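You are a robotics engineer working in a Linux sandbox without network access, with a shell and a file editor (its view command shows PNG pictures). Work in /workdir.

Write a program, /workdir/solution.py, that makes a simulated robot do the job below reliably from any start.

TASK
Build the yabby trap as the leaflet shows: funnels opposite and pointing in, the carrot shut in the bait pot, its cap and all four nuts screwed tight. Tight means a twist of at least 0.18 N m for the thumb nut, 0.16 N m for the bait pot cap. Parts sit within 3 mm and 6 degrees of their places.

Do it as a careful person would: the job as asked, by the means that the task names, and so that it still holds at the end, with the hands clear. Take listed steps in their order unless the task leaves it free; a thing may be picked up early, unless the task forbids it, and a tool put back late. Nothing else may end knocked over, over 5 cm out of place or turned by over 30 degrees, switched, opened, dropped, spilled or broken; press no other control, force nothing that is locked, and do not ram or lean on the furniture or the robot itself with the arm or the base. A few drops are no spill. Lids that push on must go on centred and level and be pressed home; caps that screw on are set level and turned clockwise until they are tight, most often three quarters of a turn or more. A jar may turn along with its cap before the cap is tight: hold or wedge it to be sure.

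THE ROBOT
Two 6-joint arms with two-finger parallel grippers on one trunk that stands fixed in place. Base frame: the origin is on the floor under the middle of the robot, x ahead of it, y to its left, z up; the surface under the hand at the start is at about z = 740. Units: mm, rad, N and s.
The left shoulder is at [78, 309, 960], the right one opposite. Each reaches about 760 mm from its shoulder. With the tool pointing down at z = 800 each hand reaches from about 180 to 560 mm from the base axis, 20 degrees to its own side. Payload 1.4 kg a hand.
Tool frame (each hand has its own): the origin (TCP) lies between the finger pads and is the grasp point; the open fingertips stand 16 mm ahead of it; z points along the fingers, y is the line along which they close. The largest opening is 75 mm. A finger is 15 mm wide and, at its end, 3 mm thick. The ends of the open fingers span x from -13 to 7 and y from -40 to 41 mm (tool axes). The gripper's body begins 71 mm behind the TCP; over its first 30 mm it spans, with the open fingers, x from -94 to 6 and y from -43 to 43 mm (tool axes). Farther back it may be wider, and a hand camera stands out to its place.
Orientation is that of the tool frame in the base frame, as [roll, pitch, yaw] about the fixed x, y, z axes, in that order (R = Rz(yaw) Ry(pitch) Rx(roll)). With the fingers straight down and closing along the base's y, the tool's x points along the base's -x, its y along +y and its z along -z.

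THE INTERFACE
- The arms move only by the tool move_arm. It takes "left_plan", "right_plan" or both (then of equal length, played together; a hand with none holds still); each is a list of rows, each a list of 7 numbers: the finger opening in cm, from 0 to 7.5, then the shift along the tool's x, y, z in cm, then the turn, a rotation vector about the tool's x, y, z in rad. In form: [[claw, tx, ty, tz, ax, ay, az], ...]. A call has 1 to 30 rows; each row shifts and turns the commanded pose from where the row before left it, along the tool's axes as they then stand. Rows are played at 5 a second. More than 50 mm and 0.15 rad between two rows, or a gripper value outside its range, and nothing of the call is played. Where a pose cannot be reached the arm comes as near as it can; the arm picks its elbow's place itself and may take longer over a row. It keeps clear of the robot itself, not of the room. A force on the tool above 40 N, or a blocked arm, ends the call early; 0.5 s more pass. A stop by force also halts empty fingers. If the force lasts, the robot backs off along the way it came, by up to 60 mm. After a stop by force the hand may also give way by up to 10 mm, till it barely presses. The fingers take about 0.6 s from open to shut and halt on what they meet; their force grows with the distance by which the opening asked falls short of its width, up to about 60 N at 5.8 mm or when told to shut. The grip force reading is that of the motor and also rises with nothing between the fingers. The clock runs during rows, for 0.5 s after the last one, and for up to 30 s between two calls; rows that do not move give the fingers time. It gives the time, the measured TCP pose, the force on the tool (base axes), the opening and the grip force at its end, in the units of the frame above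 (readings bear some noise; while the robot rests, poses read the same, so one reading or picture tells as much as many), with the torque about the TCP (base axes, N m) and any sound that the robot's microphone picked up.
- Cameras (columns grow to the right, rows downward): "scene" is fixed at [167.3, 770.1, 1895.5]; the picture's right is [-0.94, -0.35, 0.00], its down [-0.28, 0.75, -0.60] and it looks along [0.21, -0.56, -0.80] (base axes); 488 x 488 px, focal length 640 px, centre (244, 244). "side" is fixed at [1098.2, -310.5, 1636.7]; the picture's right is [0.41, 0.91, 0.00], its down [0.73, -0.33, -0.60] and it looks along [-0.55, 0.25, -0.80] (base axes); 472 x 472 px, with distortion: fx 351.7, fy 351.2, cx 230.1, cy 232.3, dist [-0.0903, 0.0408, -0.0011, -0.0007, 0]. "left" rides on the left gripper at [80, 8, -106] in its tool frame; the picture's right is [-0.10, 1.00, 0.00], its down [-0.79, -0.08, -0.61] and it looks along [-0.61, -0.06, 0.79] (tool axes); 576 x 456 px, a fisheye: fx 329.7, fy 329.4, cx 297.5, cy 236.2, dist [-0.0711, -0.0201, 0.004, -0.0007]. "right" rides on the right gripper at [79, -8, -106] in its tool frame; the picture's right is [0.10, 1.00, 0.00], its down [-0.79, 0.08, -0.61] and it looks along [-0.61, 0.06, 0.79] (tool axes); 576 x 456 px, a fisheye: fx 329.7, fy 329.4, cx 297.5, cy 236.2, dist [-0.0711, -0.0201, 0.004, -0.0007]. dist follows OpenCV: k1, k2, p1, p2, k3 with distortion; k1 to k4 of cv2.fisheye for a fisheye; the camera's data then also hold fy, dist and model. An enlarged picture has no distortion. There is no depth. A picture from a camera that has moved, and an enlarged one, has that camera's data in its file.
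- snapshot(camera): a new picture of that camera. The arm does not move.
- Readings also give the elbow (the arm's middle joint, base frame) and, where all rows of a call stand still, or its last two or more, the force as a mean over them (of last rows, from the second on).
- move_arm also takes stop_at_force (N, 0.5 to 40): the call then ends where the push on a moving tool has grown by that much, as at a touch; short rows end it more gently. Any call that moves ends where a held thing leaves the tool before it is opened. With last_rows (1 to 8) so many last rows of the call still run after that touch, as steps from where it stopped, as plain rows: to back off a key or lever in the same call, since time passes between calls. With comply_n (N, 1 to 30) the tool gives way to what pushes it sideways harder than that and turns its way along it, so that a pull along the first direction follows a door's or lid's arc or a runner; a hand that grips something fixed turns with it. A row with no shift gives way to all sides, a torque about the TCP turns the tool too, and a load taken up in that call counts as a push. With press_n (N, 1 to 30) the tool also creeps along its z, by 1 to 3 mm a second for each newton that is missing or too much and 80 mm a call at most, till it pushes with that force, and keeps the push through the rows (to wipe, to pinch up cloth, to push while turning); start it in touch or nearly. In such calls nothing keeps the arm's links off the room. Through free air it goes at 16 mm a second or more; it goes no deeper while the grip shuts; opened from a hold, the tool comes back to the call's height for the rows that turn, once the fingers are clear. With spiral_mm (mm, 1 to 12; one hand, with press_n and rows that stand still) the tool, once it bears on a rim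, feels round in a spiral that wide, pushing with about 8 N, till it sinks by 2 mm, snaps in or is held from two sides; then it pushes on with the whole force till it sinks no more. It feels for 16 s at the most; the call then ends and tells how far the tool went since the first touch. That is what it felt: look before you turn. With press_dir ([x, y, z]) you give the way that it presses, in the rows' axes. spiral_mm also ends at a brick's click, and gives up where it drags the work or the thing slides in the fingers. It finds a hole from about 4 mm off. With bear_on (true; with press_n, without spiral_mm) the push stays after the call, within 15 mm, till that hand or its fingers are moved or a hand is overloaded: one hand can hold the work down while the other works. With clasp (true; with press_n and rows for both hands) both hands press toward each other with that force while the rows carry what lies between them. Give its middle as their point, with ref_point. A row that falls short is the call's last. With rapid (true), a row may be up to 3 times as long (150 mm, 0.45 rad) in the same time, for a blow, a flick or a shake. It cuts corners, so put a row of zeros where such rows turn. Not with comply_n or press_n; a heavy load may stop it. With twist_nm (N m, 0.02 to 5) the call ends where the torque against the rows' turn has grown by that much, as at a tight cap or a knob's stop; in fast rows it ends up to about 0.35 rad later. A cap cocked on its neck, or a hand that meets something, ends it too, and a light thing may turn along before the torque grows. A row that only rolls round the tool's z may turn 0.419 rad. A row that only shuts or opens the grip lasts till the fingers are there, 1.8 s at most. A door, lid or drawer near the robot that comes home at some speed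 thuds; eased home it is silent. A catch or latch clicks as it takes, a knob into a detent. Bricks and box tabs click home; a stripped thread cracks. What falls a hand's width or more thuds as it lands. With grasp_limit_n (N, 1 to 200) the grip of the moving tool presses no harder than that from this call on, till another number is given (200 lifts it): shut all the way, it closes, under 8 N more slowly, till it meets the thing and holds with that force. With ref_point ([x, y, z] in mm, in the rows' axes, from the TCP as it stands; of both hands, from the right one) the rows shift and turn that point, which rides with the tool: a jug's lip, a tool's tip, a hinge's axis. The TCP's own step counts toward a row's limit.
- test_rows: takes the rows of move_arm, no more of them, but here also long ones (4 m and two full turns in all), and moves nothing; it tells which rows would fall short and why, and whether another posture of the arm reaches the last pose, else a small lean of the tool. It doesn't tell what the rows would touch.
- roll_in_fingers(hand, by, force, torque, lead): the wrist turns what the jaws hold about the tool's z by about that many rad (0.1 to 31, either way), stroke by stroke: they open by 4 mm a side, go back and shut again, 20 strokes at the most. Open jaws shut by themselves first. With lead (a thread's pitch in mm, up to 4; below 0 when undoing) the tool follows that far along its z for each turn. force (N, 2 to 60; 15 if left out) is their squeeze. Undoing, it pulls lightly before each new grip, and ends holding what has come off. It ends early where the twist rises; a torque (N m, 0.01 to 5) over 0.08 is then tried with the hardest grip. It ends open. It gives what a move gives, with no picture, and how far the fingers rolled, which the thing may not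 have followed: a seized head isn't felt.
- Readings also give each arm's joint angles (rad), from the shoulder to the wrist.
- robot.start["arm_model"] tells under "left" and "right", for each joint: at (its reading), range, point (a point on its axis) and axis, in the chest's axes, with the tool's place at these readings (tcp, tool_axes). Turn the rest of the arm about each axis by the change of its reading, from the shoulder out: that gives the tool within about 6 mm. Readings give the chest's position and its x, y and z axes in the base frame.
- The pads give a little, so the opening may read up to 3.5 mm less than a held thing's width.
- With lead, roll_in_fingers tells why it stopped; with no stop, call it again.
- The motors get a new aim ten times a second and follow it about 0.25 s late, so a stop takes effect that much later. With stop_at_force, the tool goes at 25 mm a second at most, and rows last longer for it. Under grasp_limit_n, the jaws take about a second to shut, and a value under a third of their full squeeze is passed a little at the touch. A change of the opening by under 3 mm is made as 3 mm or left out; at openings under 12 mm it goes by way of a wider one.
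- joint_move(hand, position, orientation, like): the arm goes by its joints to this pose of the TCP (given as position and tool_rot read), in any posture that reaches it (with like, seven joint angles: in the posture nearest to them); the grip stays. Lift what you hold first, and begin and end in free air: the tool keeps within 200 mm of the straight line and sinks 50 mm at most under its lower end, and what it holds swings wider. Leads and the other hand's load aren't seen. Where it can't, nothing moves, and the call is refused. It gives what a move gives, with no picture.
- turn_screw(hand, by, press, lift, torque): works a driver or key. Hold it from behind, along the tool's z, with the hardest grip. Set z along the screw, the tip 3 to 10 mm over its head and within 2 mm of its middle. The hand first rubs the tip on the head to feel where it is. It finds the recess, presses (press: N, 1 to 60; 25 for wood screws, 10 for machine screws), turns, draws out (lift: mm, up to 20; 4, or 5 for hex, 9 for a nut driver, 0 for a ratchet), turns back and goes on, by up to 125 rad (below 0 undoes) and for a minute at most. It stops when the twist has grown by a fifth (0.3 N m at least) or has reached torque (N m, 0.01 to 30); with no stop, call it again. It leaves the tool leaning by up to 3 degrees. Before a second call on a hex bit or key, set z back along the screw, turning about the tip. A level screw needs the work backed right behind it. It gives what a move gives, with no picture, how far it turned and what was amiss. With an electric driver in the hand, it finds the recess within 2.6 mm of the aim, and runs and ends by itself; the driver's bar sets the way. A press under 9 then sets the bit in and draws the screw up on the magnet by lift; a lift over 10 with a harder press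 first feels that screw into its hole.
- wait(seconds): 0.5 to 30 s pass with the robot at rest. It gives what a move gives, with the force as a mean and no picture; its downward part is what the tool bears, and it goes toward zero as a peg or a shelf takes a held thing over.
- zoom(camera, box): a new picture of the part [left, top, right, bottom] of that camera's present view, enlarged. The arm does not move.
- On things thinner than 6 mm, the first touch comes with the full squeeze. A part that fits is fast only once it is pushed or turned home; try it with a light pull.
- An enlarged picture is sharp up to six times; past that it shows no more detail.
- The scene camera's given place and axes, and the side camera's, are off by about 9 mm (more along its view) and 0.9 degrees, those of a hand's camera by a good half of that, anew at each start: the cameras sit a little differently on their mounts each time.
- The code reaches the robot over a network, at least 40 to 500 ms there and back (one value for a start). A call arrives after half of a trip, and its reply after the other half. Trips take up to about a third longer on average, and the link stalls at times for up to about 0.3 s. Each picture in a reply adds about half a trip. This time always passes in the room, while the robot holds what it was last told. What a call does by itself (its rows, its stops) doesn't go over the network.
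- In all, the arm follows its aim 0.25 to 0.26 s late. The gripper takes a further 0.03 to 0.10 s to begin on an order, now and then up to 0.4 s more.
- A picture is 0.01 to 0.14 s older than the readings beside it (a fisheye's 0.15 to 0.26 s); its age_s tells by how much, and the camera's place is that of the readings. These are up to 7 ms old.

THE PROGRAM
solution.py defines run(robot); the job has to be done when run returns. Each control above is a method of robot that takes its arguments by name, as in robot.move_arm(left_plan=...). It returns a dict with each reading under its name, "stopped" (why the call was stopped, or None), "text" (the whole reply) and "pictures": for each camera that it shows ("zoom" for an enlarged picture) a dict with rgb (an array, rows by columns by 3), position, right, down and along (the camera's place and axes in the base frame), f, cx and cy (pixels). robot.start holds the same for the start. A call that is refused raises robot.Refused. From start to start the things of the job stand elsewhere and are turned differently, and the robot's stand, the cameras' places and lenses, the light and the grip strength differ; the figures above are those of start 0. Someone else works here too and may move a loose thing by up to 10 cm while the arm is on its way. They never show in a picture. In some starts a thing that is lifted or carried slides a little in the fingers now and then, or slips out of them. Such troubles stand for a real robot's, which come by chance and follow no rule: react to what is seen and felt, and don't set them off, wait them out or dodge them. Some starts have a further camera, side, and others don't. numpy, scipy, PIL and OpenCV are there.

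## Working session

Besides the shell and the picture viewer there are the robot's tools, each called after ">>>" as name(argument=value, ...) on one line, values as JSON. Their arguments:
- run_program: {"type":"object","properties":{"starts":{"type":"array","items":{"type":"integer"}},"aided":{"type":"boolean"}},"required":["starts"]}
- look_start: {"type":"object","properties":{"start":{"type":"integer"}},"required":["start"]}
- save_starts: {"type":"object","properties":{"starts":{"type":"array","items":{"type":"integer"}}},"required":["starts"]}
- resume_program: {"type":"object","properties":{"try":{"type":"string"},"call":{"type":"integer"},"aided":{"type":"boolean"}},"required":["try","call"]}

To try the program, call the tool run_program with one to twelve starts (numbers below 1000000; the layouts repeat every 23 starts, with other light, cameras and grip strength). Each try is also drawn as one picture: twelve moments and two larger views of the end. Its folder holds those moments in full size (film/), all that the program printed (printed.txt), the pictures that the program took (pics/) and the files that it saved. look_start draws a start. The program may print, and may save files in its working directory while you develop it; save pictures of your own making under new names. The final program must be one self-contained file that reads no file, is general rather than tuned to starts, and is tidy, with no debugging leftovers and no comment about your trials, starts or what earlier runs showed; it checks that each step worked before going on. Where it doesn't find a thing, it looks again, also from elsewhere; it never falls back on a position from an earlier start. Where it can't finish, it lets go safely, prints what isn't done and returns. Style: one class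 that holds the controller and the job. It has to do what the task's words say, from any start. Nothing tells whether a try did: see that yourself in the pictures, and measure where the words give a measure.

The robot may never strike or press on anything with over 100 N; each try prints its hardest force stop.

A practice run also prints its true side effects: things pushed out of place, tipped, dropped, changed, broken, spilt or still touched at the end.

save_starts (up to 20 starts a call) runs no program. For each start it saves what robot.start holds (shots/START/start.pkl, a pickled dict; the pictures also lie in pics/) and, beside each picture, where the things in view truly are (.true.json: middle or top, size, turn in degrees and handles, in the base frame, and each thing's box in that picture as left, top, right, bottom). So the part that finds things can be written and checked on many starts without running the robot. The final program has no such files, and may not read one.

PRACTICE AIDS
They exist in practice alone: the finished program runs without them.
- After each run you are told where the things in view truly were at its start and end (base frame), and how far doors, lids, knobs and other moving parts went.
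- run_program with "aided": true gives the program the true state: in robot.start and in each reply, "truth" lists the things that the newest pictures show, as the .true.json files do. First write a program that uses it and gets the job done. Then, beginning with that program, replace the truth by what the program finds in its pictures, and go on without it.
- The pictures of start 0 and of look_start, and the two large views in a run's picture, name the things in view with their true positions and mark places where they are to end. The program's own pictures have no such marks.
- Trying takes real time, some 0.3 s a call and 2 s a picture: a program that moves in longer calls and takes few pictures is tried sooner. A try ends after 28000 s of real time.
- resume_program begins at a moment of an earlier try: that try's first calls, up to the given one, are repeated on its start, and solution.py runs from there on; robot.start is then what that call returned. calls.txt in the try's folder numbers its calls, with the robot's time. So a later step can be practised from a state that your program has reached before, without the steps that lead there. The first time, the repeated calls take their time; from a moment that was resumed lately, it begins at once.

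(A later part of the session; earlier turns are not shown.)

```bash
cd /workdir; cat src/c_core.py
```

```text
# ------------------------------------------------------------------ the controller

class Setback(Exception):
    """A step did not work."""


class Body:
    """A part, a camera or a piece of the robot: its pose from its parent and its states in the filter."""

    def __init__(self, kind, parent, local, index):
        self.kind, self.parent, self.local, self.index = kind, parent, local, index
        self.shape = SHAPES.get(kind)
        self.known = self.done = self.strayed = False
        self.seat = None


class TrapBuilder:
    """The controller of the two arms, what it believes about the room, and the job."""

    def __init__(self, robot):
        self.robot = robot
        self.reply = robot.start
        self.random = np.random.default_rng(1)
        self.covariance = np.zeros((0, 0))
        self.bodies, self.arms, self.cameras = [], {}, {}
        self.lenses = pictures = robot.start["pictures"]
        trunk = self.add("frame", None, shift(60, 0, 960), [0.02, 0.025, 1e-4, 2, 2, 2])
        for hand, side in SIDE.items():
            joints = self.read_joints(hand)
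            arm = SimpleNamespace(joints=joints, aim=joints.copy(), in_step=False, claw=75.0, gap=75.0, load=None,
                                  hold=None, way=np.zeros(6), sag=np.zeros(6), errors=JOINT_ERRORS.copy(),
                                  index=self.extend(JOINT_SPREADS.ravel()),
                                  mount=inverse(links(hand, joints)[6]) @ camera_pose(pictures[hand]))
            arm.root = self.add("frame", trunk, shift(0, 300 * side), [0.006, 0.006, 1e-4, 2.5, 2.5, 2])
            arm.tool = self.add("fingers", hand, np.eye(4), [0.002] * 3 + [1.0, 1.0, 1.5])
            self.arms[hand] = arm
            self.cameras[hand] = self.add("camera", arm.tool, arm.mount, [0.007] * 3 + [3.2, 3.2, 5.6])
        for name in set(pictures) - set(SIDE):
            self.cameras[name] = self.add("camera", None, camera_pose(pictures[name]), [0.012] * 3 + [7, 7, 14])
        self.parts = [self.add(kind, None, np.eye(4), np.ones(6)) for kind, count in KIT.items() for _ in range(count)]
        self.base, self.rack, self.leaflet = self.parts[:3]
        self.views, self.table_depth = [], None

    # -------------------------------------------------------------- what is believed

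    def extend(self, sigmas):
        """Adds states to the filter and gives their indices."""
        size = len(self.covariance)
        self.covariance = np.pad(self.covariance, (0, len(sigmas)))
        self.covariance[size:, size:] = np.diag(np.square(sigmas))
        return slice(size, size + len(sigmas))

    def add(self, kind, parent, local, sigmas):
        """A new body; its parent is another body, a hand's name or, for the room, None."""
        self.bodies.append(Body(kind, parent, local, self.extend(sigmas)))
        return self.bodies[-1]

    def rebase(self, body, parent, local, sigmas, about=np.eye(4)):
        """Believes a body anew; the sigmas hold in the axes given as a pose in the body."""
        body.parent, body.local = parent, local
        self.covariance[body.index, :] = self.covariance[:, body.index] = 0
        self.loosen(body, sigmas, about)

    def loosen(self, body, sigmas, about=np.eye(4)):
        root = adjoint(about) * sigmas
        self.covariance[body.index, body.index] += root @ root.T

    def error_terms(self, hand, joints, way):
        """What each row of JOINT_ERRORS is multiplied by (last two axes)."""
        torque = own_weight(hand, links(hand, joints))
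        return np.stack(np.broadcast_arrays(1.0, 1.0, torque, way, np.tanh(torque / 0.05)), -2)

    def joint_errors(self, hand, joints, way):
        """True minus read joint angles."""
        return (self.error_terms(hand, joints, way) * self.arms[hand].errors).sum(-2)

    def true_joints(self, hand):
        arm = self.arms[hand]
        return arm.joints + self.joint_errors(hand, arm.joints, arm.way)

    def stand(self, hand):
        """Takes poses from an arm's own reckoning into the room."""
        return self.pose(self.arms[hand].root) @ shift(-60, -300 * SIDE[hand], -960)

    def pose(self, body):
        if body is None:
            return np.eye(4)
        if isinstance(body, str):
            return self.stand(body) @ links(body, self.true_joints(body))[6]
        return self.pose(body.parent) @ body.local

    def tool(self, hand):
        return self.pose(self.arms[hand].tool)

    def rates(self, body):
        """The twist of a body (room's axes) for a change of each state."""
        if body is None:
            return np.zeros((6, len(self.covariance)))
        if isinstance(body, str):
            arm = self.arms[body]
            rates = self.rates(arm.root)
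            twists = adjoint(self.stand(body)) @ joint_twists(body, links(body, self.true_joints(body)))
            rates[:, arm.index] = np.hstack([twists * term for term in self.error_terms(body, arm.joints, arm.way)])
            return rates
        rates = self.rates(body.parent)
        rates[:, body.index] += adjoint(self.pose(body))
        return rates

    def relation(self, observer, body):
        """A body's pose from an observer, and its twist (own axes) for a change of each state."""
        pose = self.pose(body)
        return inverse(self.pose(observer)) @ pose, adjoint(inverse(pose)) @ (self.rates(body) - self.rates(observer))

    def correct(self, change):
        for arm in self.arms.values():
            arm.errors = arm.errors + change[arm.index].reshape(-1, 6)
        for body in self.bodies:
            body.local = body.local @ motion(change[body.index])

    def learn(self, observer, body, seen, information):
        """An iterated Kalman update by a measured pose of a body from an observer."""
        floor = np.diag([0.0015 ** 2] * 3 + [0.12 ** 2] * 3)
        information = np.linalg.solve(np.eye(6) + information @ floor, information)
        total = np.zeros(len(self.covariance))
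        for _ in range(3):
            pose, rates = self.relation(observer, body)
            shared = self.covariance @ rates.T
            gain = shared @ np.linalg.solve(np.eye(6) + information @ rates @ shared, information)
            change = gain @ (twist(inverse(pose) @ seen) + rates @ total) - total
            self.correct(change)
            total += change
        self.covariance -= gain @ shared.T
        self.covariance = (self.covariance + self.covariance.T) / 2

    def solids(self, leave_out=()):
        """The solids of the robot's trunk and of all parts whose places are known; those done belong to the base."""
        solids = list(TRUNK)
        for part in self.parts:
            if part.known and not part.done and part not in leave_out:
                pose = self.pose(part)
                solids += [(pose @ solid, half) for solid, half in part.shape.solids]
        return solids

    def balls(self, hand, joints, tool_balls):
        return carry_balls(self.stand(hand), arm_balls(hand, joints, tool_balls))

    # -------------------------------------------------------------- seeing

    def picture(self, camera, box=None):
        if box is None:
            picture = self.robot.snapshot(camera=camera)["pictures"][camera]
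        else:
            picture = self.robot.zoom(camera=camera, box=[float(edge) for edge in box])["pictures"]["zoom"]
        if camera in SIDE:
            self.note_joints(camera, solve(camera, camera_pose(picture) @ inverse(self.arms[camera].mount))[0])
        return dict(picture, camera=camera)

    def close_up(self, camera, points, border=10.0):
        """A picture that is enlarged to points in the room, with a border in mm."""
        lens = self.lenses[camera]
        points = carry(inverse(self.pose(self.cameras[camera])), points)
        size = np.array(lens["rgb"].shape[1::-1])
        pixels = project(lens, points).clip(0, size)
        scale = lens["f"] / length(points).min()
        side = max(np.ptp(pixels, axis=0).max() + 2 * border * scale, size[0] * scale / 5, size[0] / 6)
        if side > 0.8 * size.min():
            return self.picture(camera)
        corner = ((pixels.min(0) + pixels.max(0) - side) / 2).clip(0, size - side)
        return self.picture(camera, np.r_[corner, corner + side])

    def scenery(self, camera, body, eye):
        """What may hide a body from a camera at a pose, in that camera's axes."""
        to_camera = inverse(eye)
        if body.kind == "fingers":
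            return OPEN_VIEW
        balls = []
        for hand, arm in self.arms.items():
            in_tool = hand_balls(hand, arm.gap)
            if hand == camera:
                balls.append(carry_balls(inverse(self.cameras[hand].local), in_tool[:-len(CAMERA)]) + [0, 0, 0, 0.5])
            else:
                in_room = self.balls(hand, self.true_joints(hand), carry_balls(arm.tool.local, in_tool))
                balls.append(carry_balls(to_camera, in_room) + [0, 0, 0, 2])
        return SimpleNamespace(solids=[(to_camera @ pose, half) for pose, half in self.solids([body])],
                               balls=np.vstack(balls))

    def insight(self, hand, tool, body):
        """How much a picture that a hand takes at a pose would tell about a body."""
        eye = tool @ self.cameras[hand].local
        pose = inverse(eye) @ self.pose(body)
        edges = edge_points(self.lenses[hand], body.shape, pose, self.scenery(hand, body, eye), 12.0)
        _, normals, rates, _ = edge_pixels(self.lenses[hand], pose, edges)
        across = np.einsum("ni,nij->nj", normals, rates) * [0.01, 0.01, 0.01, 1, 1, 1]
        return np.linalg.slogdet(np.eye(6) + across.T @ across)[1]

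    def match(self, picture, body):
        """Fits a body to a picture, near where it is believed to be."""
        camera = self.cameras[picture["camera"]]
        expected, rates = self.relation(camera, body)
        spread = rates @ self.covariance @ rates.T + np.diag([1e-4 ** 2] * 3 + [0.02 ** 2] * 3)
        return fit_edges(picture, body.shape, expected, spread, self.scenery(picture["camera"], body, self.pose(camera)))

    def measure(self, picture, body, least=0.45):
        """Fits a body to a picture and, where it matches, learns from that."""
        fit = self.match(picture, body)
        if fit is None or fit.match < least or fit.surprise > 6:
            return False
        self.learn(self.cameras[picture["camera"]], body, fit.seen, fit.information)
        return True

    def track(self, picture, body, sigmas, about=np.eye(4)):
        """Measures a body that may have shifted by some sigmas or, if that fits clearly better, by much more."""
        before, best = self.covariance, (0.45, None, self.covariance)
        for factor, handicap in ((1, 0.0), (4, 1.0), (12, 1.6)):
            self.covariance = before.copy()
            self.loosen(body, np.multiply(sigmas, factor), about)
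            fit = self.match(picture, body)
            if fit is not None and fit.surprise < 6 and fit.match - handicap / fit.points ** 0.5 > best[0]:
                best = fit.match - handicap / fit.points ** 0.5, fit, self.covariance
            if best[0] > 0.72:
                break
        _, fit, self.covariance = best
        if fit is not None:
            self.learn(self.cameras[picture["camera"]], body, fit.seen, fit.information)
        return fit is not None

    def outline(self, body):
        return carry(self.pose(body), body.shape.edges[:, :2].reshape(-1, 3))

    # -------------------------------------------------------------- moving

    def read_joints(self, hand):
        roll, pitch, yaw = self.reply[hand + "_tool_rot"]
        read = shift(*self.reply[hand + "_position"]) @ spin(2, yaw) @ spin(1, pitch) @ spin(0, roll)
        return solve(hand, read)[0]

    def note_joints(self, hand, joints):
        """Takes a new reading; the farther the joints have turned, the less is known of their play."""
        arm = self.arms[hand]
        travel = np.maximum(np.abs(joints - arm.joints) - 0.001, 0)
        arm.way = np.clip(arm.way + np.sign(joints - arm.joints) * travel / 0.002, -1, 1)
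        kept = np.exp(-travel.sum() / 2 - np.minimum(travel, 0.01) * 20)
        play = np.arange(arm.index.start + 6, arm.index.start + 12)
        arm.errors[1] *= kept
        self.covariance[play, :] *= kept[:, None]
        self.covariance[:, play] *= kept
        self.covariance[play, play] += (1 - kept ** 2) * PLAY ** 2
        arm.joints = joints

    def call(self, control, **arguments):
        self.reply = getattr(self.robot, control)(**arguments)
        for hand, arm in self.arms.items():
            self.note_joints(hand, self.read_joints(hand))
            arm.gap = self.reply[hand + "_finger_gap"]
        return self.reply["stopped"]

    def check_load(self, hand, stopped):
        arm = self.arms[hand]
        if arm.load is not None and (arm.gap < 0.4 * arm.hold.width or "left the tool" in (stopped or "")):
            part, arm.load = arm.load, None
            raise self.lose(part, "slipped out of the fingers")

    def lose(self, part, how):
        """Forgets where a part is, save as a hint for the search; gives the setback to raise."""
        if part.parent is self.rack or self.holder(part):
            self.loosen(part, RACKED)
        else:
            self.rebase(part, None, on_table(*self.pose(part)[:2, 3]), np.ones(6))
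            part.known, part.strayed, part.seat = False, True, None
        return Setback(f"the {part.kind} {how}")

    def play(self, hand, aims, **options):
        """Commands a series of joint angles, one a row; gives the reason if it was stopped."""
        arm = self.arms[hand]
        aims = np.clip(aims, LOWEST - [0, 0, 0.1, 0, 0, 0], HIGHEST)
        fine = [arm.aim]
        for aim in aims:
            step = twist(inverse(links(hand, fine[-1])[6]) @ links(hand, aim)[6])
            count = int(max(length(step[:3]) / 0.13, length(step[3:]) / 44) / (3 if options.get("rapid") else 1)) + 1
            fine += list(np.linspace(fine[-1], aim, count + 1)[1:])
        poses = links(hand, fine)[6]
        steps = [twist(step) for step in inverse(poses[:-1]) @ poses[1:]]
        rows = [[float(value) for value in (arm.claw / 10, *step[3:] / 10, *step[:3])] for step in steps]
        for first in range(0, len(rows), 30):
            stopped = self.call("move_arm", **{hand + "_plan": rows[first:first + 30]}, **options)
            arm.aim = fine[min(first + 30, len(rows))]
            arm.in_step &= "out of reach" not in self.reply["text"]
            if stopped:
                arm.aim, arm.in_step = arm.joints.copy(), False
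            self.check_load(hand, stopped)
            if stopped:
                return stopped
        return None

    def get_in_step(self, hand):
        """In free air, gives the arm its aim as a whole pose, so that both sides agree on it again."""
        arm = self.arms[hand]
        if not arm.in_step:
            aim = links(hand, arm.aim)[6]
            angles = [math.atan2(aim[2, 1], aim[2, 2]), -math.asin(aim[2, 0]), heading(aim)]
            try:
                arm.in_step = not self.call("joint_move", hand=hand, position=aim[:3, 3].tolist(), orientation=angles)
            except self.robot.Refused:
                arm.in_step = False

    def giving(self, hand, joints, force, point):
        """How far the joints give way when a point of the tool presses with a force."""
        frames = links(hand, joints)
        rates = point_rates(joint_twists(hand, frames), carry(frames[6], [point])[..., 0, :])
        return (np.asarray(force, float)[..., None] * rates).sum(-2) / STIFFNESS

    def holding(self, hand, joints):
        """How far the aim has to lie ahead of joints that stand still with their load."""
        arm = self.arms[hand]
        if arm.load is None:
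            return arm.sag
        centre = carry(arm.load.local, [arm.load.shape.balls[:, :3].mean(0)])[0]
        return arm.sag + self.giving(hand, joints, (0, 0, arm.load.shape.weight), centre)

    def follow(self, hand, path, rest=1, free=True, push=0.0, **options):
        """Follows true joint angles, commanding ahead by the joints' friction, the load and a push."""
        arm, path = self.arms[hand], np.array(path)
        ways, way, turned = [], np.zeros(6), self.true_joints(hand)
        for joints in path:
            moving = np.abs(joints - turned) > 0.002
            way, turned = np.where(moving, np.sign(joints - turned), way), np.where(moving, joints, turned)
            ways.append(way)
        ways = np.array(ways)
        path = path - self.joint_errors(hand, path, np.where(ways == 0, arm.way, ways))
        aims = path + ways * FRICTION_LAG + self.holding(hand, path) + push
        last_turn = np.array([np.r_[0, np.flatnonzero(column != column[-1])][-1] for column in ways.T])
        far = np.abs(path[-1] - np.vstack([arm.joints, path[1:]])[last_turn, range(6)]) > 0.02
        stopped = self.play(hand, np.vstack([aims] + [aims[-1]] * rest), **options)
        if not stopped:
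            arm.way = np.where(far, way, arm.way)
            if free:
                arm.sag = arm.sag + 0.3 * far * np.clip(path[-1] - arm.joints, -0.03, 0.03)
        return stopped

    def reach(self, hand, tool):
        """True joint angles for tool pose(s), and their distance from the limits."""
        return solve(hand, inverse(self.stand(hand)) @ tool @ inverse(self.arms[hand].tool.local))

    def slide(self, hand, goal, step=12.0, **options):
        """Moves the tool on a straight line, and slowly at its end."""
        start = self.tool(hand)
        way = twist(inverse(start) @ goal)
        steps = int(1.5 * max(length(way[3:]), length(way[:3]) * 200) / step) + 1
        return self.follow(hand, self.reach(hand, between(start, goal, steps, 1.7))[0], **options)

    def grip(self, hand, claw, rows=2, **options):
        self.arms[hand].claw = claw
        return self.play(hand, [self.arms[hand].aim] * rows, **options)

    def room_check(self, hand, leave_out=(), gap=None, grasping=False):
        """A function that gives the room round the arm and its load for joint angles.

        For grasping, only the arm counts; the other will be out of the way, and the table may come near.
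        """
        arm, other = self.arms[hand], OTHER[hand]
        gap = arm.gap if gap is None else gap
        load = np.zeros((0, 4))
        if arm.load is not None and not grasping:
            load = carry_balls(arm.load.local, arm.load.shape.balls)
        fine = carry_balls(arm.tool.local, np.vstack([hand_balls(hand, gap), load]))
        rough = np.vstack([rough_hand_balls(hand, gap), load[::4]])
        solids = self.solids([*leave_out, arm.load]) + [LAYER] * bool(self.missing())
        neighbour = self.balls(other, self.true_joints(other), rough_hand_balls(other, self.arms[other].gap))

        def room(joints):
            own = self.balls(hand, joints, fine)
            height = (own[..., 2] - own[..., 3]).min(-1) - TABLE
            if grasping:
                return np.min([room_between(solids, own), 8 * (height - 1.5),
                               room_between(TRUNK, own[..., -len(CAMERA):, :], 62.0) - 17], 0)
            return np.min([room_between(solids, own), height, room_to_balls(neighbour, self.balls(hand, joints, rough))], 0)
        return room

    def route(self, hand, goal):
        """Corners of a free way in joint space (a lazily checked road map), or None."""
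        room, ends = self.room_check(hand), np.array([self.true_joints(hand), goal])
        at_ends = room(ends)

        def free(start, end, wanted):
            points = np.linspace(start, end, int(length((end - start) * LEVERS) / 16) + 3)
            needed = (at_ends - 1 + 0.12 * length((points[:, None] - ends) * LEVERS)).min(1)
            return (room(points) >= np.minimum(needed, wanted)).all()

        def tighten(corners):
            for part, k in itertools.product((0.5, 0.5, 0.3), range(1, len(corners) - 1)):
                nearer = corners[k] + part * ((corners[k - 1] + corners[k + 1]) / 2 - corners[k])
                if free(corners[k - 1], nearer, 28) and free(nearer, corners[k + 1], 28):
                    corners[k] = nearer
            return corners

        for wanted in (28, 20, 12):
            if free(*ends, wanted):
                return ends
            nodes = ends[0] + (ends[1] - ends[0]) * self.random.uniform(-0.2, 1.2, (90, 1)).clip(0, 1)
            lifted = shift(z=self.random.uniform(30, 190, 60)) @ links(hand, nodes[:60])[6]
            nodes[:60] = solve(hand, lifted)[0]
            scatter = self.random.normal([0, -0.2, 0, 0, 0, 0], [0.2, 0.25, 0.3, 0.35, 0.25, 0.3], (90, 6))
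            nodes = (nodes + scatter * np.linspace(0, 1.1, 90)[:, None] ** 2).clip(LOWEST + 0.1, HIGHEST - 0.05)
            nodes = np.vstack([ends, nodes[room(nodes) > wanted]])
            cost, checked = length((nodes[:, None] - nodes) * LEVERS) ** 1.2 + 100, set()
            for _ in range(200):
                before, way = dijkstra(cost, indices=1, return_predecessors=True)[1], [0]
                while way[-1] > 1 or len(way) == 1:
                    way.append(before[way[-1]])
                if way[-1] < 0:
                    break
                for edge in set(zip(way, way[1:])) - checked:
                    if not free(*nodes[list(edge)], wanted):
                        cost[edge] = cost[edge[::-1]] = 0
                        break
                    checked.add(edge)
                else:
                    return tighten(nodes[way])
        return None

    def travel(self, hand, goal):
        """Moves the tool to a pose by a free way; tells whether there is one."""
        self.get_in_step(hand)
        joints, margin = self.reach(hand, goal)
        corners = self.route(hand, joints) if margin > 0 else None
        if corners is None:
            return False
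        path = []
        for start, end in zip(corners, corners[1:]):
            tools = links(hand, np.linspace(start, end, 8))[6]
            way = np.sum([length(twist(step).reshape(2, 3)) for step in inverse(tools[:-1]) @ tools[1:]], 0)
            parts = np.linspace(0, 1, int(max(way[0] / 0.1, way[1] / 30)) + 4)[1:]
            path += list(start + (end - start) * (parts - 0.11 * np.sin(2 * PI * parts))[:, None])
        if self.follow(hand, path) or length((self.tool(hand) - goal)[:3, 3]) > 35:
            self.arms[hand].aim, self.arms[hand].in_step = self.arms[hand].joints.copy(), False
            raise Setback(f"the {hand} arm was stopped on its way")
        return True

    def viewpoints(self, hand, target, distances):
        """Free tool poses, drawn at random, from which a hand's camera has a point in the clear part of its picture."""
        lows, highs = np.transpose([distances, (0.1, 1.35), (-2.6, 2.6), (-0.7, 0.7), (-0.4, 0.4), (0.15, 0.5)])
        distance, slope, bearing, roll, aside, ahead = self.random.uniform(lows, highs, (12000, 6)).T
        eyes = shift(*target) @ spin(2, bearing) @ spin(1, slope) @ shift(-distance) @ spin(0, roll) @ spin(2, aside)
        tools = eyes @ spin(1, ahead - PI / 2) @ DOWN @ shift(*-self.arms[hand].mount[:3, 3])
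        joints, margin = self.reach(hand, tools)
        good = np.flatnonzero((margin > 0.1) & (np.abs(joints[:, 4] - PI / 2) < 0.8) & (out_from(hand, tools) < 480))[:400]
        good = good[self.room_check(hand, gap=75)(joints[good]) > 20]
        return tools[good], joints[good]
```

```bash
cd /workdir; cat src/d_find.py src/e_handle.py
```

```text
    # -------------------------------------------------------------- finding the parts

    def missing(self, kind=None):
        return [part for part in self.parts if not part.known and kind in (None, part.kind)
                and part is not self.leaflet]

    def suppose(self, camera, part, x, y, yaw, tilt=0.0):
        """Believes a part to rest on the table or in the base, on the line of sight on which a camera has its mark."""
        sign, eye = MARKS[part.kind], self.pose(self.cameras[camera])[:3, 3]
        posture, sigmas = tilted(part.kind, tilt), np.add(sign.sigmas, [0, 0, 0.26 * bool(tilt), 0, 0, 0])
        if self.base.known and np.abs(carry(inverse(self.pose(self.base)), [(x, y, TABLE)])).max() < 127:
            posture, sigmas = shift(z=7) @ posture, sigmas + [0.08, 0.08, 0, 0, 0, 3]
        sight, point = np.array([x, y, TABLE + sign.height]) - eye, carry(posture, [(0, 0, sign.height)])[0]
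        x, y, _ = eye + sight * (TABLE + point[2] - eye[2]) / sight[2]
        self.rebase(part, None, on_table(x, y, yaw) @ shift(-point[0]) @ posture, sigmas, inverse(posture))
        pose = self.relation(self.cameras[camera], part)[0]
        across = np.linalg.svd([inverse(pose)[:3, 3] - [0, 0, sign.height]])[2][1:] @ adjoint(shift(z=-sign.height))[3:]
        self.learn(self.cameras[camera], part, pose, across.T @ across / sign.doubt ** 2)

    def is_new(self, picture, part, place):
        """Whether a part at a place would be in plain view, and not be one of those known."""
        camera, mark_point = picture["camera"], carry(place, [(0, 0, MARKS[part.kind].height)])
        eye = self.pose(self.cameras[camera])
        points = carry(inverse(eye), np.vstack([mark_point, carry(place, part.shape.edges[:, 0])]))
        scenery = self.scenery(camera, part, eye)
        shown = in_picture(picture, points) & ~hidden(points, scenery.solids, scenery.balls)
        return (shown[0] and shown.mean() > 0.6 and min(out_from(hand, place) for hand in SIDE) < 830 - 80 * (part.kind != "rim")
                and room_between(self.solids(), np.c_[mark_point, 0]) > (0 if part.strayed and part.kind in ROUND else 18))

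    def confirm(self, camera, part, x, y, yaw):
        """Tests a guess in an enlarged picture; a part that fits is known from then on."""
        hint, trials = part.local, []
        self.suppose(camera, part, x, y, yaw)
        picture = self.close_up(camera, self.outline(part), 3 * MARKS[part.kind].doubt + 8)
        postures = [(yaw + turn, 0.0) for turn in MARKS[part.kind].yaws]
        if part.strayed and part.kind in ROUND:
            postures += [(turn, PI / 2) for turn in ALL_ROUND[::2]]
        for posture in postures:
            self.suppose(camera, part, x, y, *posture)
            fit = self.match(picture, part)
            if fit is not None:
                trials.append((fit.match - 0.006 * fit.surprise ** 2 - 0.03 * posture[1], posture, fit))
        merit, posture, fit = max(trials, default=(0, 0, None), key=lambda trial: trial[:2])
        if merit < MARKS[part.kind].least:
            part.local = hint
            return False
        self.suppose(camera, part, x, y, *posture)
        self.learn(self.cameras[camera], part, fit.seen, fit.information)
        part.known = True
        return True

    def fill_rack(self):
        """Believes the walls to stand in the rack, the mesh walls first and the funnels facing away from them."""
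        for wall, slot in zip([part for part in self.parts if "wall" in part.kind], RACK_SLOTS):
            self.rebase(wall, self.rack, slot, RACKED)
            wall.known = True

    def orient_rack(self):
        """Turns the rack round if the pictures of the survey show the funnels on its other side."""
        rings = RACK_SLOTS[2:] @ shift(0, 10, WALL_HEIGHT / 2) @ spin(0, PI / 2)
        funnels, shown = carry(rings, np.c_[circle(29), np.zeros(24)]), np.zeros(2)
        for (picture, eye), way in itertools.product(self.views, (0, 1)):
            points = carry(inverse(eye) @ self.pose(self.rack) @ spin(2, way * PI), funnels)
            shown[way] += likeness(sample(picture, picture["rgb"], points), "orange")[in_picture(picture, points)].sum()
        if shown[1] > shown[0]:
            self.rebase(self.rack, None, self.pose(self.rack) @ spin(2, PI), [1e-4, 1e-4, 0.01, 3, 3, 0.05])
            self.fill_rack()

    def find_leaflet(self):
        """Seeks the leaflet, which has to be kept clear of, behind the rack in the pictures of the survey."""
        leaflet, guess, best = self.leaflet, self.pose(self.rack) @ shift(265, -155), 0.62
        spread = np.diag(np.square([0.005, 0.005, 0.15, 70, 70, 5]))
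        for picture, eye in self.views:
            if in_picture(picture, carry(inverse(eye) @ guess, leaflet.shape.edges[:, 0])).mean() > 0.7:
                fit = fit_edges(picture, leaflet.shape, inverse(eye) @ guess, spread, OPEN_VIEW)
                if fit is not None and fit.match > best:
                    leaflet.local, leaflet.known, best = eye @ fit.pose, True, fit.match

    def look(self, camera):
        """Takes a picture, gets the camera's bearings from the base, and tries what may be a missing part."""
        picture = self.picture(camera)
        if self.base.known:
            self.measure(picture, self.base, 0.55)
        for kind in MARKS:
            eye, rates = self.relation(None, self.cameras[camera])
            sure = np.trace(rates[:3] @ self.covariance @ rates[:3].T) < 0.016 ** 2
            if not self.missing(kind) or not (sure or kind == "base"):
                continue
            failures, strayed = 0, self.missing(kind)[0].strayed
            alike = [(self.pose(part) @ part.shape.solids[0][0], part.shape.solids[0][1]) for part in self.parts
                     if part.known and part.kind in (*ROUND, "base") and kind in ROUND]
            for guess in guesses(picture, eye, kind, alike, 0.65 if strayed else 0.35):
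                if self.missing(kind) and failures < 4 and self.is_new(picture, self.missing(kind)[0], on_table(*guess)):
                    failures += not self.confirm(camera, self.missing(kind)[0], *guess)
            if kind == "rack" and self.rack.known:
                self.fill_rack()
        if sure and self.table_depth is None:
            self.views.append((dict(picture, features={}), eye))

    def look_out(self, hand, bearing, pitch):
        """Looks over the table from high up, at a bearing from the shoulder that counts outward."""
        side = SIDE[hand]
        pose = shift(60, 300 * side) @ spin(2, bearing * side) @ shift(130 + 280 * pitch, 0, 990 + 200 * pitch)
        if self.arms[hand].load is None:
            self.arms[hand].claw = 75.0
            if self.travel(hand, pose @ spin(1, -pitch) @ DOWN):
                self.look(hand)

    def look_from_outside(self):
        for camera in sorted(set(self.cameras) - set(SIDE)):
            self.look(camera)

    def search(self, kind=None):
        """Looks, from one place after another, until no part (of a kind) is missing."""
        for camera in sorted(self.cameras, key=lambda camera: camera in SIDE):
            if self.missing(kind):
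                self.look(camera)
        for round_ in range(16):
            if not self.missing(kind):
                return
            hint = self.missing(kind)[0].local
            hands = sorted((hand for hand in SIDE if self.arms[hand].load is None), key=lambda hand: out_from(hand, hint))
            if round_ % 4 == 3 or not hands:
                self.look_from_outside()
            elif round_ % 4 < 2 and hint[2, 3]:
                hand = hands[0] if round_ < 8 else hands[-1]
                tools = self.viewpoints(hand, hint[:3, 3], (270, 420))[0]
                self.arms[hand].claw = 75.0
                if any(self.travel(hand, tool) for tool in tools[:4]):
                    self.look(hand)
            else:
                for hand in hands:
                    self.look_out(hand, self.random.uniform(-0.8, 1.2), self.random.uniform(0.2, 0.6))
        if self.missing(kind):
            raise Setback(f"the {self.missing(kind)[0].kind} is nowhere to be seen")

    def recheck(self):
        """Finds the loose parts again that the fixed cameras show to have gone, and rights those that have toppled."""
        pictures = [self.picture(camera) for camera in sorted(set(self.cameras) - set(SIDE))]
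        for part in self.parts:
            if part.known and part.parent is None and part.kind in HOLDS:
                fits = [(self.match(picture, part), picture["camera"]) for picture in pictures]
                fits = [(fit.match, camera) for fit, camera in fits if fit is not None]
                if fits and max(fits)[0] < 0.5 and not any(self.see(camera, part) for _, camera in fits):
                    print(f"Setback: {self.lose(part, 'has been moved')}.")
        self.search()
        for part in self.parts * 2:
            if part.kind in TOPPLING and part.parent is None and self.pose(part)[2, 2] < 0.7:
                self.turn_over(part)

    def calibrate(self, hand):
        """Looks at the base from postures that differ widely, to learn the errors of an arm."""
        joints = self.viewpoints(hand, carry(self.pose(self.base), [(0, 0, 40)])[0], (250, 450))[1]
        visited = [self.true_joints(hand)]
        for _ in range(2 if len(joints) else 0):
            visited.append(joints[np.argmax(length(joints[:, None] - visited).min(1))])
            if self.travel(hand, self.stand(hand) @ links(hand, visited[-1])[6] @ self.arms[hand].tool.local):
                self.look(hand)

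    def survey(self):
        """Finds the parts and the table's edge, and calibrates the arms and cameras on the way."""
        for hand, arm in self.arms.items():
            self.measure(dict(self.lenses[hand], camera=hand), arm.tool)
            self.look_out(hand, 0.0, 0.4)
            self.look_out(hand, 0.7, 0.4)
        self.look_from_outside()
        self.search("base")
        for hand in SIDE:
            self.look_out(hand, -0.7, 0.25)
            self.calibrate(hand)
            self.look_out(hand, 0.3, 0.3)
        self.search()
        self.orient_rack()
        self.find_leaflet()
        things = np.vstack([self.outline(part) for part in self.parts if part is not self.leaflet])
        self.table_depth, self.views = table_depth(self.views, things), []

    # -------------------------------------------------------------- taking and leaving parts

    def rest(self, hand):
        return self.travel(hand, shift(255, 390 * SIDE[hand], 1010) @ spin(1, -0.15) @ DOWN)

    def make_way(self, hand, tools):
        """Sends the other arm to rest if it stands near the hand's coming poses."""
        other = OTHER[hand]
        coming = self.balls(hand, self.reach(hand, np.array(tools))[0], rough_hand_balls(hand, 75))
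        standing = self.balls(other, self.true_joints(other), rough_hand_balls(other, 75))
        if self.arms[other].load is None and room_to_balls(standing, coming).min() < 50:
            self.rest(other)

    def go(self, hand, goal, *then):
        """Travels to a pose, with the other arm out of the way."""
        self.make_way(hand, [goal, *then])
        if not (self.travel(hand, goal) or self.rest(OTHER[hand]) and self.travel(hand, goal)):
            raise Setback(f"the {hand} arm found no way")

    def ease(self, hand, tools):
        """How comfortable the worst of a series of tool poses (first axis) is; negative if out of reach."""
        return np.minimum(self.reach(hand, tools)[1].min(0), 0.45)

    @staticmethod
    def stages(hold, tool):
        """The tool's poses for taking a part: near it, nearer, on it and lifted."""
        return np.array([tool @ shift(z=-BACK_OFF), tool @ shift(z=-BACK_OFF / 2), tool, shift(z=hold.lift) @ tool])

    def choose_grasp(self, part, hold, goals, rise, costs=0.0, hands=SIDE):
        """The best hand, grasp and goal for taking a part to one of some goals, or None."""
        taking = self.stages(hold, self.pose(part) @ hold.grasps)
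        placing = np.array([goals, shift(z=rise) @ goals])[:, :, None] @ hold.grasps
        choices = []
        for hand in hands:
            (at_part, part_ease), (at_goal, goal_ease) = self.reach(hand, taking), self.reach(hand, placing)
            part_ease, goal_ease = part_ease.min(0).clip(0, 0.45), goal_ease.min(0).clip(0, 0.45)
            cost = (hold.costs + np.reshape(costs, (-1, 1)) + 0.05 / (part_ease + 0.03) + 0.1 / (goal_ease + 0.03)
                    + strain(at_part).max(0) + strain(at_goal).max(0))
            good = (part_ease > 0.02) & (goal_ease > 0.06) & (cost.argsort(0).argsort(0) < 4)
            room, found = self.room_check(hand, [part], hold.opening, grasping=True), 0
            for goal, grasp in np.argwhere(good)[np.argsort(cost[good])]:
                rooms = room(np.vstack([at_part[:, grasp], at_goal[:, goal, grasp]]))
                if rooms.min() > 1:
                    choices.append(SimpleNamespace(hand=hand, hold=hold, grasp=hold.grasps[grasp], goal=goals[goal],
                                                   cost=cost[goal, grasp] + 3 / rooms[:4].min() + 3 / rooms[4:].min()))
                    found += 1
                if found == 24:
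                    break
        return min(choices, default=None, key=lambda choice: choice.cost)

    def settle(self, hand, goal, within=1.2, tries=2):
        """Slides to a pose until the pads stand there."""
        for _ in range(tries):
            self.slide(hand, goal)
            if length(carry(self.tool(hand), PAD) - carry(goal, PAD))[0] < within:
                break

    def see(self, hand, part):
        """Measures a part in a close picture of it."""
        return self.track(self.close_up(hand, self.outline(part)), part, STRAY)

    def view(self, hand, bodies, target, distances, keep_clear=()):
        """Takes a hand's camera to where it learns most about bodies, clear of some poses of the other hand."""
        other = OTHER[hand]
        tools, joints = self.viewpoints(hand, target, distances)
        for tool in keep_clear:
            coming = self.balls(other, self.reach(other, tool)[0], rough_hand_balls(other, 40))
            good = room_to_balls(coming, self.balls(hand, joints, rough_hand_balls(hand, 75))) > 25
            tools, joints = tools[good], joints[good]
        few = self.random.permutation(len(tools))[:45]
        merit = [sum(self.insight(hand, tools[k], body) for body in bodies)
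                 - length((joints[k] - self.true_joints(hand)) * LEVERS) / 400 for k in few]
        self.arms[hand].claw = 75.0
        return any(self.travel(hand, tools[k]) for k in few[np.argsort(merit)[::-1][:4]])

    def take(self, part, choice):
        """Closes a hand on a part, after a look from near it and another from between the fingers."""
        hand, hold, grasp = choice.hand, choice.hold, choice.grasp
        arm = self.arms[hand]
        arm.claw, arm.hold = hold.opening, hold
        self.go(hand, *self.stages(hold, self.pose(part) @ grasp))
        for _ in range(3):
            if not self.see(hand, part):
                raise self.lose(part, "is not where it was")
            off = twist(inverse(self.tool(hand)) @ self.pose(part) @ grasp)
            if length(off[3:] / [3, 2, 3]) < 1:
                break
            self.settle(hand, self.pose(part) @ grasp, 2)
        self.grip(hand, 0.0, grasp_limit_n=hold.squeeze)
        if abs(arm.gap - hold.width) > min(4, 0.6 * hold.width):
            raise self.lose(part, "was missed by the fingers")
        off = twist(inverse(self.tool(hand)) @ self.pose(part) @ grasp) * [0, 1, 0, 1, 0, 1]
        local = motion(off) @ inverse(grasp)
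        self.rebase(part, arm.tool, local, [0.012, 0.025, 0.012, 1.2, 0.5, 1.2], inverse(local) @ shift(*PAD[0]))
        arm.load = part

    def pick(self, part, choice):
        self.take(part, choice)
        self.slide(choice.hand, shift(z=choice.hold.lift) @ self.tool(choice.hand))

    def holder(self, part):
        return next((hand for hand, arm in self.arms.items() if arm.load is part), None)

    def holding_at(self, hand, pose):
        """The tool's pose that puts its load at a pose."""
        return pose @ inverse(self.arms[hand].load.local)

    def release(self, hand):
        """Stops pressing, opens the fingers and backs off."""
        arm = self.arms[hand]
        self.slide(hand, self.tool(hand), free=False, rest=0)
        arm.load = None
        self.grip(hand, arm.hold.opening, grasp_limit_n=200)
        arm.claw = min(arm.claw, arm.gap + 1)
        self.slide(hand, self.tool(hand) @ shift(z=-BACK_OFF), step=18, rest=0)

    def leave_on_table(self, hand, doubt):
        """Lets go of a load that touches the table, and measures it where it comes to rest."""
        part = self.arms[hand].load
        pose, turn = self.pose(part), 1e-4 if part.kind in ROUND else doubt / 100
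        posture, yaw = np.eye(4), heading(pose)
        if pose[2, 2] < 0.5:
            posture, yaw, turn = tilted(part.kind, PI / 2), math.atan2(pose[1, 2], pose[0, 2]), 0.1
        place = on_table(*(pose @ inverse(posture))[:2, 3], yaw)
        self.rebase(part, None, place @ posture, [1e-4, 1e-4, turn, doubt, doubt, 0.05], inverse(posture))
        self.release(hand)
        if not self.see(hand, part):
            raise self.lose(part, "is not where it was left")

    def put_down(self, hand, spot):
        """Sets the load gently on a spot of the table."""
        part = self.arms[hand].load
        self.go(hand, self.holding_at(hand, shift(z=self.arms[hand].hold.lift) @ spot), self.holding_at(hand, spot))
        self.track(self.picture(hand), part, SLIDE, inverse(part.local) @ shift(*PAD[0]))
        self.slide(hand, self.holding_at(hand, shift(z=4) @ spot), step=8)
        path = self.reach(hand, self.holding_at(hand, shift(z=[2, 0]) @ spot))[0]
        self.follow(hand, path, free=False, push=self.giving(hand, path, (0, 0, -1 - part.shape.weight), PAD[0]))
        self.leave_on_table(hand, 3)

    def free_spots(self, part, keep_clear):
        """Good spots for a part on the table, off the poses that the base or the rim will pass, and their costs."""
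        pose, balls = self.pose(part), part.shape.balls[::len(part.shape.balls) // 120 + 1]
        spots = on_table(*np.mgrid[0:700:20, -660:661:20].reshape(2, -1), heading(pose))
        spots = spots[self.table_depth[cell_of(carry(spots, balls[:, :3]))].min(1) > (0 if part.kind == "rim" else 45)]
        out = np.min([out_from(hand, spots) for hand in SIDE], 0)
        balls = carry_balls(spots, balls)
        room = room_between(self.solids([part]) + [(way @ SQUARE[0], SQUARE[1]) for way in keep_clear], balls, 90.0)
        costs = (length(spots[:, :2, 3] - pose[:2, 3]) / 300 + np.maximum(np.abs(out - 310) - 70, 0) / 80
                 + ((90 - room) / 45) ** 2)
        best = [k for k in np.argsort(costs) if room[k] > (20 if part.kind == "rim" else 40)][:60:3]
        return spots[best], costs[best]

    def put_away(self, hand):
        """Sets the load down on a free spot that suits the way it is held."""
        spots, costs = self.free_spots(self.arms[hand].load, self.pose(self.base)[None])
        spots = spots[:, None] @ spin(2, ALL_ROUND)
        joints, margin = self.reach(hand, self.holding_at(hand, spots))
        room = self.room_check(hand, grasping=True)(joints)
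        costs = costs[:, None] + 0.3 / margin.clip(0.001, 0.45) + 20 / room.clip(0.1, 30)
        self.put_down(hand, spots[np.unravel_index(costs.argmin(), costs.shape)])

    def set_aside(self, part, keep_clear):
        """Moves a part to a free spot within easy reach; tells whether there is a way to do so."""
        spots, costs = self.free_spots(part, keep_clear)
        yaws = np.arange(-2, 3) * (0.15 if part.kind == "rim" else 0.4)
        goals = (spots[:, None] @ spin(2, yaws)).reshape(-1, 4, 4)
        hold = HOLDS[part.kind]
        choice = self.choose_grasp(part, hold, goals, hold.lift, np.repeat(costs, len(yaws))) if len(goals) else None
        if choice is not None:
            self.pick(part, choice)
            self.put_down(choice.hand, choice.goal)
        return choice is not None

    def turn_over(self, part):
        """Sets a lying part upright or, as the hand cannot tilt farther, one that is upside down on its edge."""
        pose, hold = self.pose(part), RIGHTING[part.kind]
        upside_down = pose[2, 2] < -0.7
        tilts = PI / 2 + np.array([0, 0.1, 0.2]) if upside_down else np.array(TOPPLING[part.kind][2])
        spots, costs = (found[:8] for found in self.free_spots(part, self.pose(self.base)[None]))
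        goals = (spots[:, None, None] @ spin(2, ALL_ROUND[::2, None]) @ [tilted(part.kind, tilt) for tilt in tilts])
        costs = np.broadcast_to(costs[:, None, None] + 3 * (tilts - tilts[0]), goals.shape[:3])
        choices = []
        for turn in ALL_ROUND[::2] if upside_down else [0.0]:
            part.local = pose @ spin(2, turn)
            choices.append((self.choose_grasp(part, hold, goals.reshape(-1, 4, 4), hold.lift, costs.ravel()), turn))
        choice, turn = min(choices, key=lambda pair: pair[0].cost if pair[0] else np.inf)
        part.local = pose @ spin(2, turn)
        if choice is None:
            raise Setback(f"the {part.kind} has toppled where it cannot be righted")
        self.pick(part, choice)
        self.put_down(choice.hand, choice.goal)

    def plan_haul(self, part, goals, costs):
        """The best way for the base or the rim to one of some goals, and the parts that have to go first."""
        others = [other for other in self.parts if other.known and other is not part and other.parent is not self.base]
        balls = [carry_balls(self.pose(other), other.shape.balls[other.shape.balls[:, 2] < 25]) for other in others]
        start, best = self.pose(part), (np.inf, None, None)
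        for k, bend in itertools.product(np.argsort(costs), (0.0, 0.25, 0.45)):
            if costs[k] > best[0]:
                break
            way = goals[k][:2, 3] - start[:2, 3]
            corner = shift(*way * [bend, -bend]) @ between(start, goals[k], 2)[0]
            poses = np.vstack([[start], between(start, corner, 10), between(corner, goals[k], 10)])
            cost, blockers = costs[k] + bend, []
            for other, filling in zip(others, balls):
                room = room_between([SQUARE], carry_balls(inverse(poses), filling), 60.0)
                touched = room.min() < min(12, room[0] - 2) or room[-1] < 12
                if other.kind in HOLDS and other.parent is None and other is not self.base:
                    blocks = touched or other.kind != "rim" and room[-1] < 55
                    blockers += [other] * bool(blocks)
                    cost += blocks * (3 if other.kind == "rim" else 0.5)
                else:
                    cost += np.inf if touched else 3 / max(room[4:].min(), 3)
            if cost < best[0]:
                best = cost, poses, blockers
        if best[1] is None:
            raise Setback(f"there is no way to draw the {part.kind} nearer")
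        return best[1:]

    def haul(self, part, hold, goals, costs):
        """Clears a way and draws the base or the rim over the table to one of some goals."""
        for _ in self.parts:
            self.recheck()
            poses, blockers = self.plan_haul(part, goals, costs)
            if not any(self.set_aside(blocker, poses) for blocker in blockers):
                break
        choice = self.choose_grasp(part, hold, poses[-1:], 0)
        if blockers or choice is None:
            raise Setback(f"the {part.kind} cannot be drawn nearer")
        hand, friction = choice.hand, 2.0
        self.make_way(hand, poses @ choice.grasp)
        self.take(part, choice)
        for count, place in enumerate([*poses[2::2], poses[-1], poses[-1]]):
            if count in (3, 6, 8):
                self.track(self.picture(hand), part, (0.002, 0.002, 0.02, 0.7, 0.7, 0.3))
            goal = self.holding_at(hand, place)
            goal[2, 3] = self.tool(hand)[2, 3] + np.clip(goal[2, 3] - self.tool(hand)[2, 3], -3, 3)
            way = (goal - self.tool(hand))[:3, 3] * [1, 1, 0]
            if length(way) > 5:
                path = self.reach(hand, between(self.tool(hand), goal, 4))[0]
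                way /= length(way)
                if self.follow(hand, path, rest=0, free=False, push=self.giving(hand, path, friction * way, PAD[0])):
                    break
                friction = np.clip(friction + 0.12 * (goal - self.tool(hand))[:3, 3] @ way, 0, 14)
        self.leave_on_table(hand, 8)

    def choose_hand_over(self, part, goals, rise):
        """How to pick a wall so that the other hand, which gets it turned round, can take it to one of some goals."""
        give, take, choices = HOLDS["give wall"], HOLDS["take wall"], []
        for giver, way in itertools.product(SIDE, (0, 1)):
            at_part = self.ease(giver, self.stages(give, self.pose(part) @ give.grasps[way]))
            at_goal = self.ease(OTHER[giver], np.array([goals, shift(z=rise) @ goals]) @ take.grasps[1 - way])
            choices.append(SimpleNamespace(hand=giver, hold=give, grasp=give.grasps[way], goal=goals[at_goal.argmax()],
                                           cost=-min(at_part, at_goal.max())))
        return min((choice for choice in choices if choice.cost < -0.03), default=None, key=lambda choice: choice.cost)

    def hand_over(self, giver):
        """Passes a wall from hand to hand over the trap."""
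        part, take, taker = self.arms[giver].load, HOLDS["take wall"], OTHER[giver]
        station = shift(200, 30 * SIDE[giver], TABLE + ROD_TOP + 25) @ spin(2, -1.31 * SIDE[giver])
        self.go(giver, station @ HOLDS["give wall"].grasps[0])
        if self.view(taker, [part], self.outline(part).mean(0), (200, 300)):
            self.track(self.picture(taker), part, SLIDE, inverse(part.local) @ shift(*PAD[0]))
        far_end = int(inverse(part.local)[0, 3] < 0)
        self.take(part, SimpleNamespace(hand=taker, hold=take, grasp=take.grasps[far_end]))
        self.release(giver)
```

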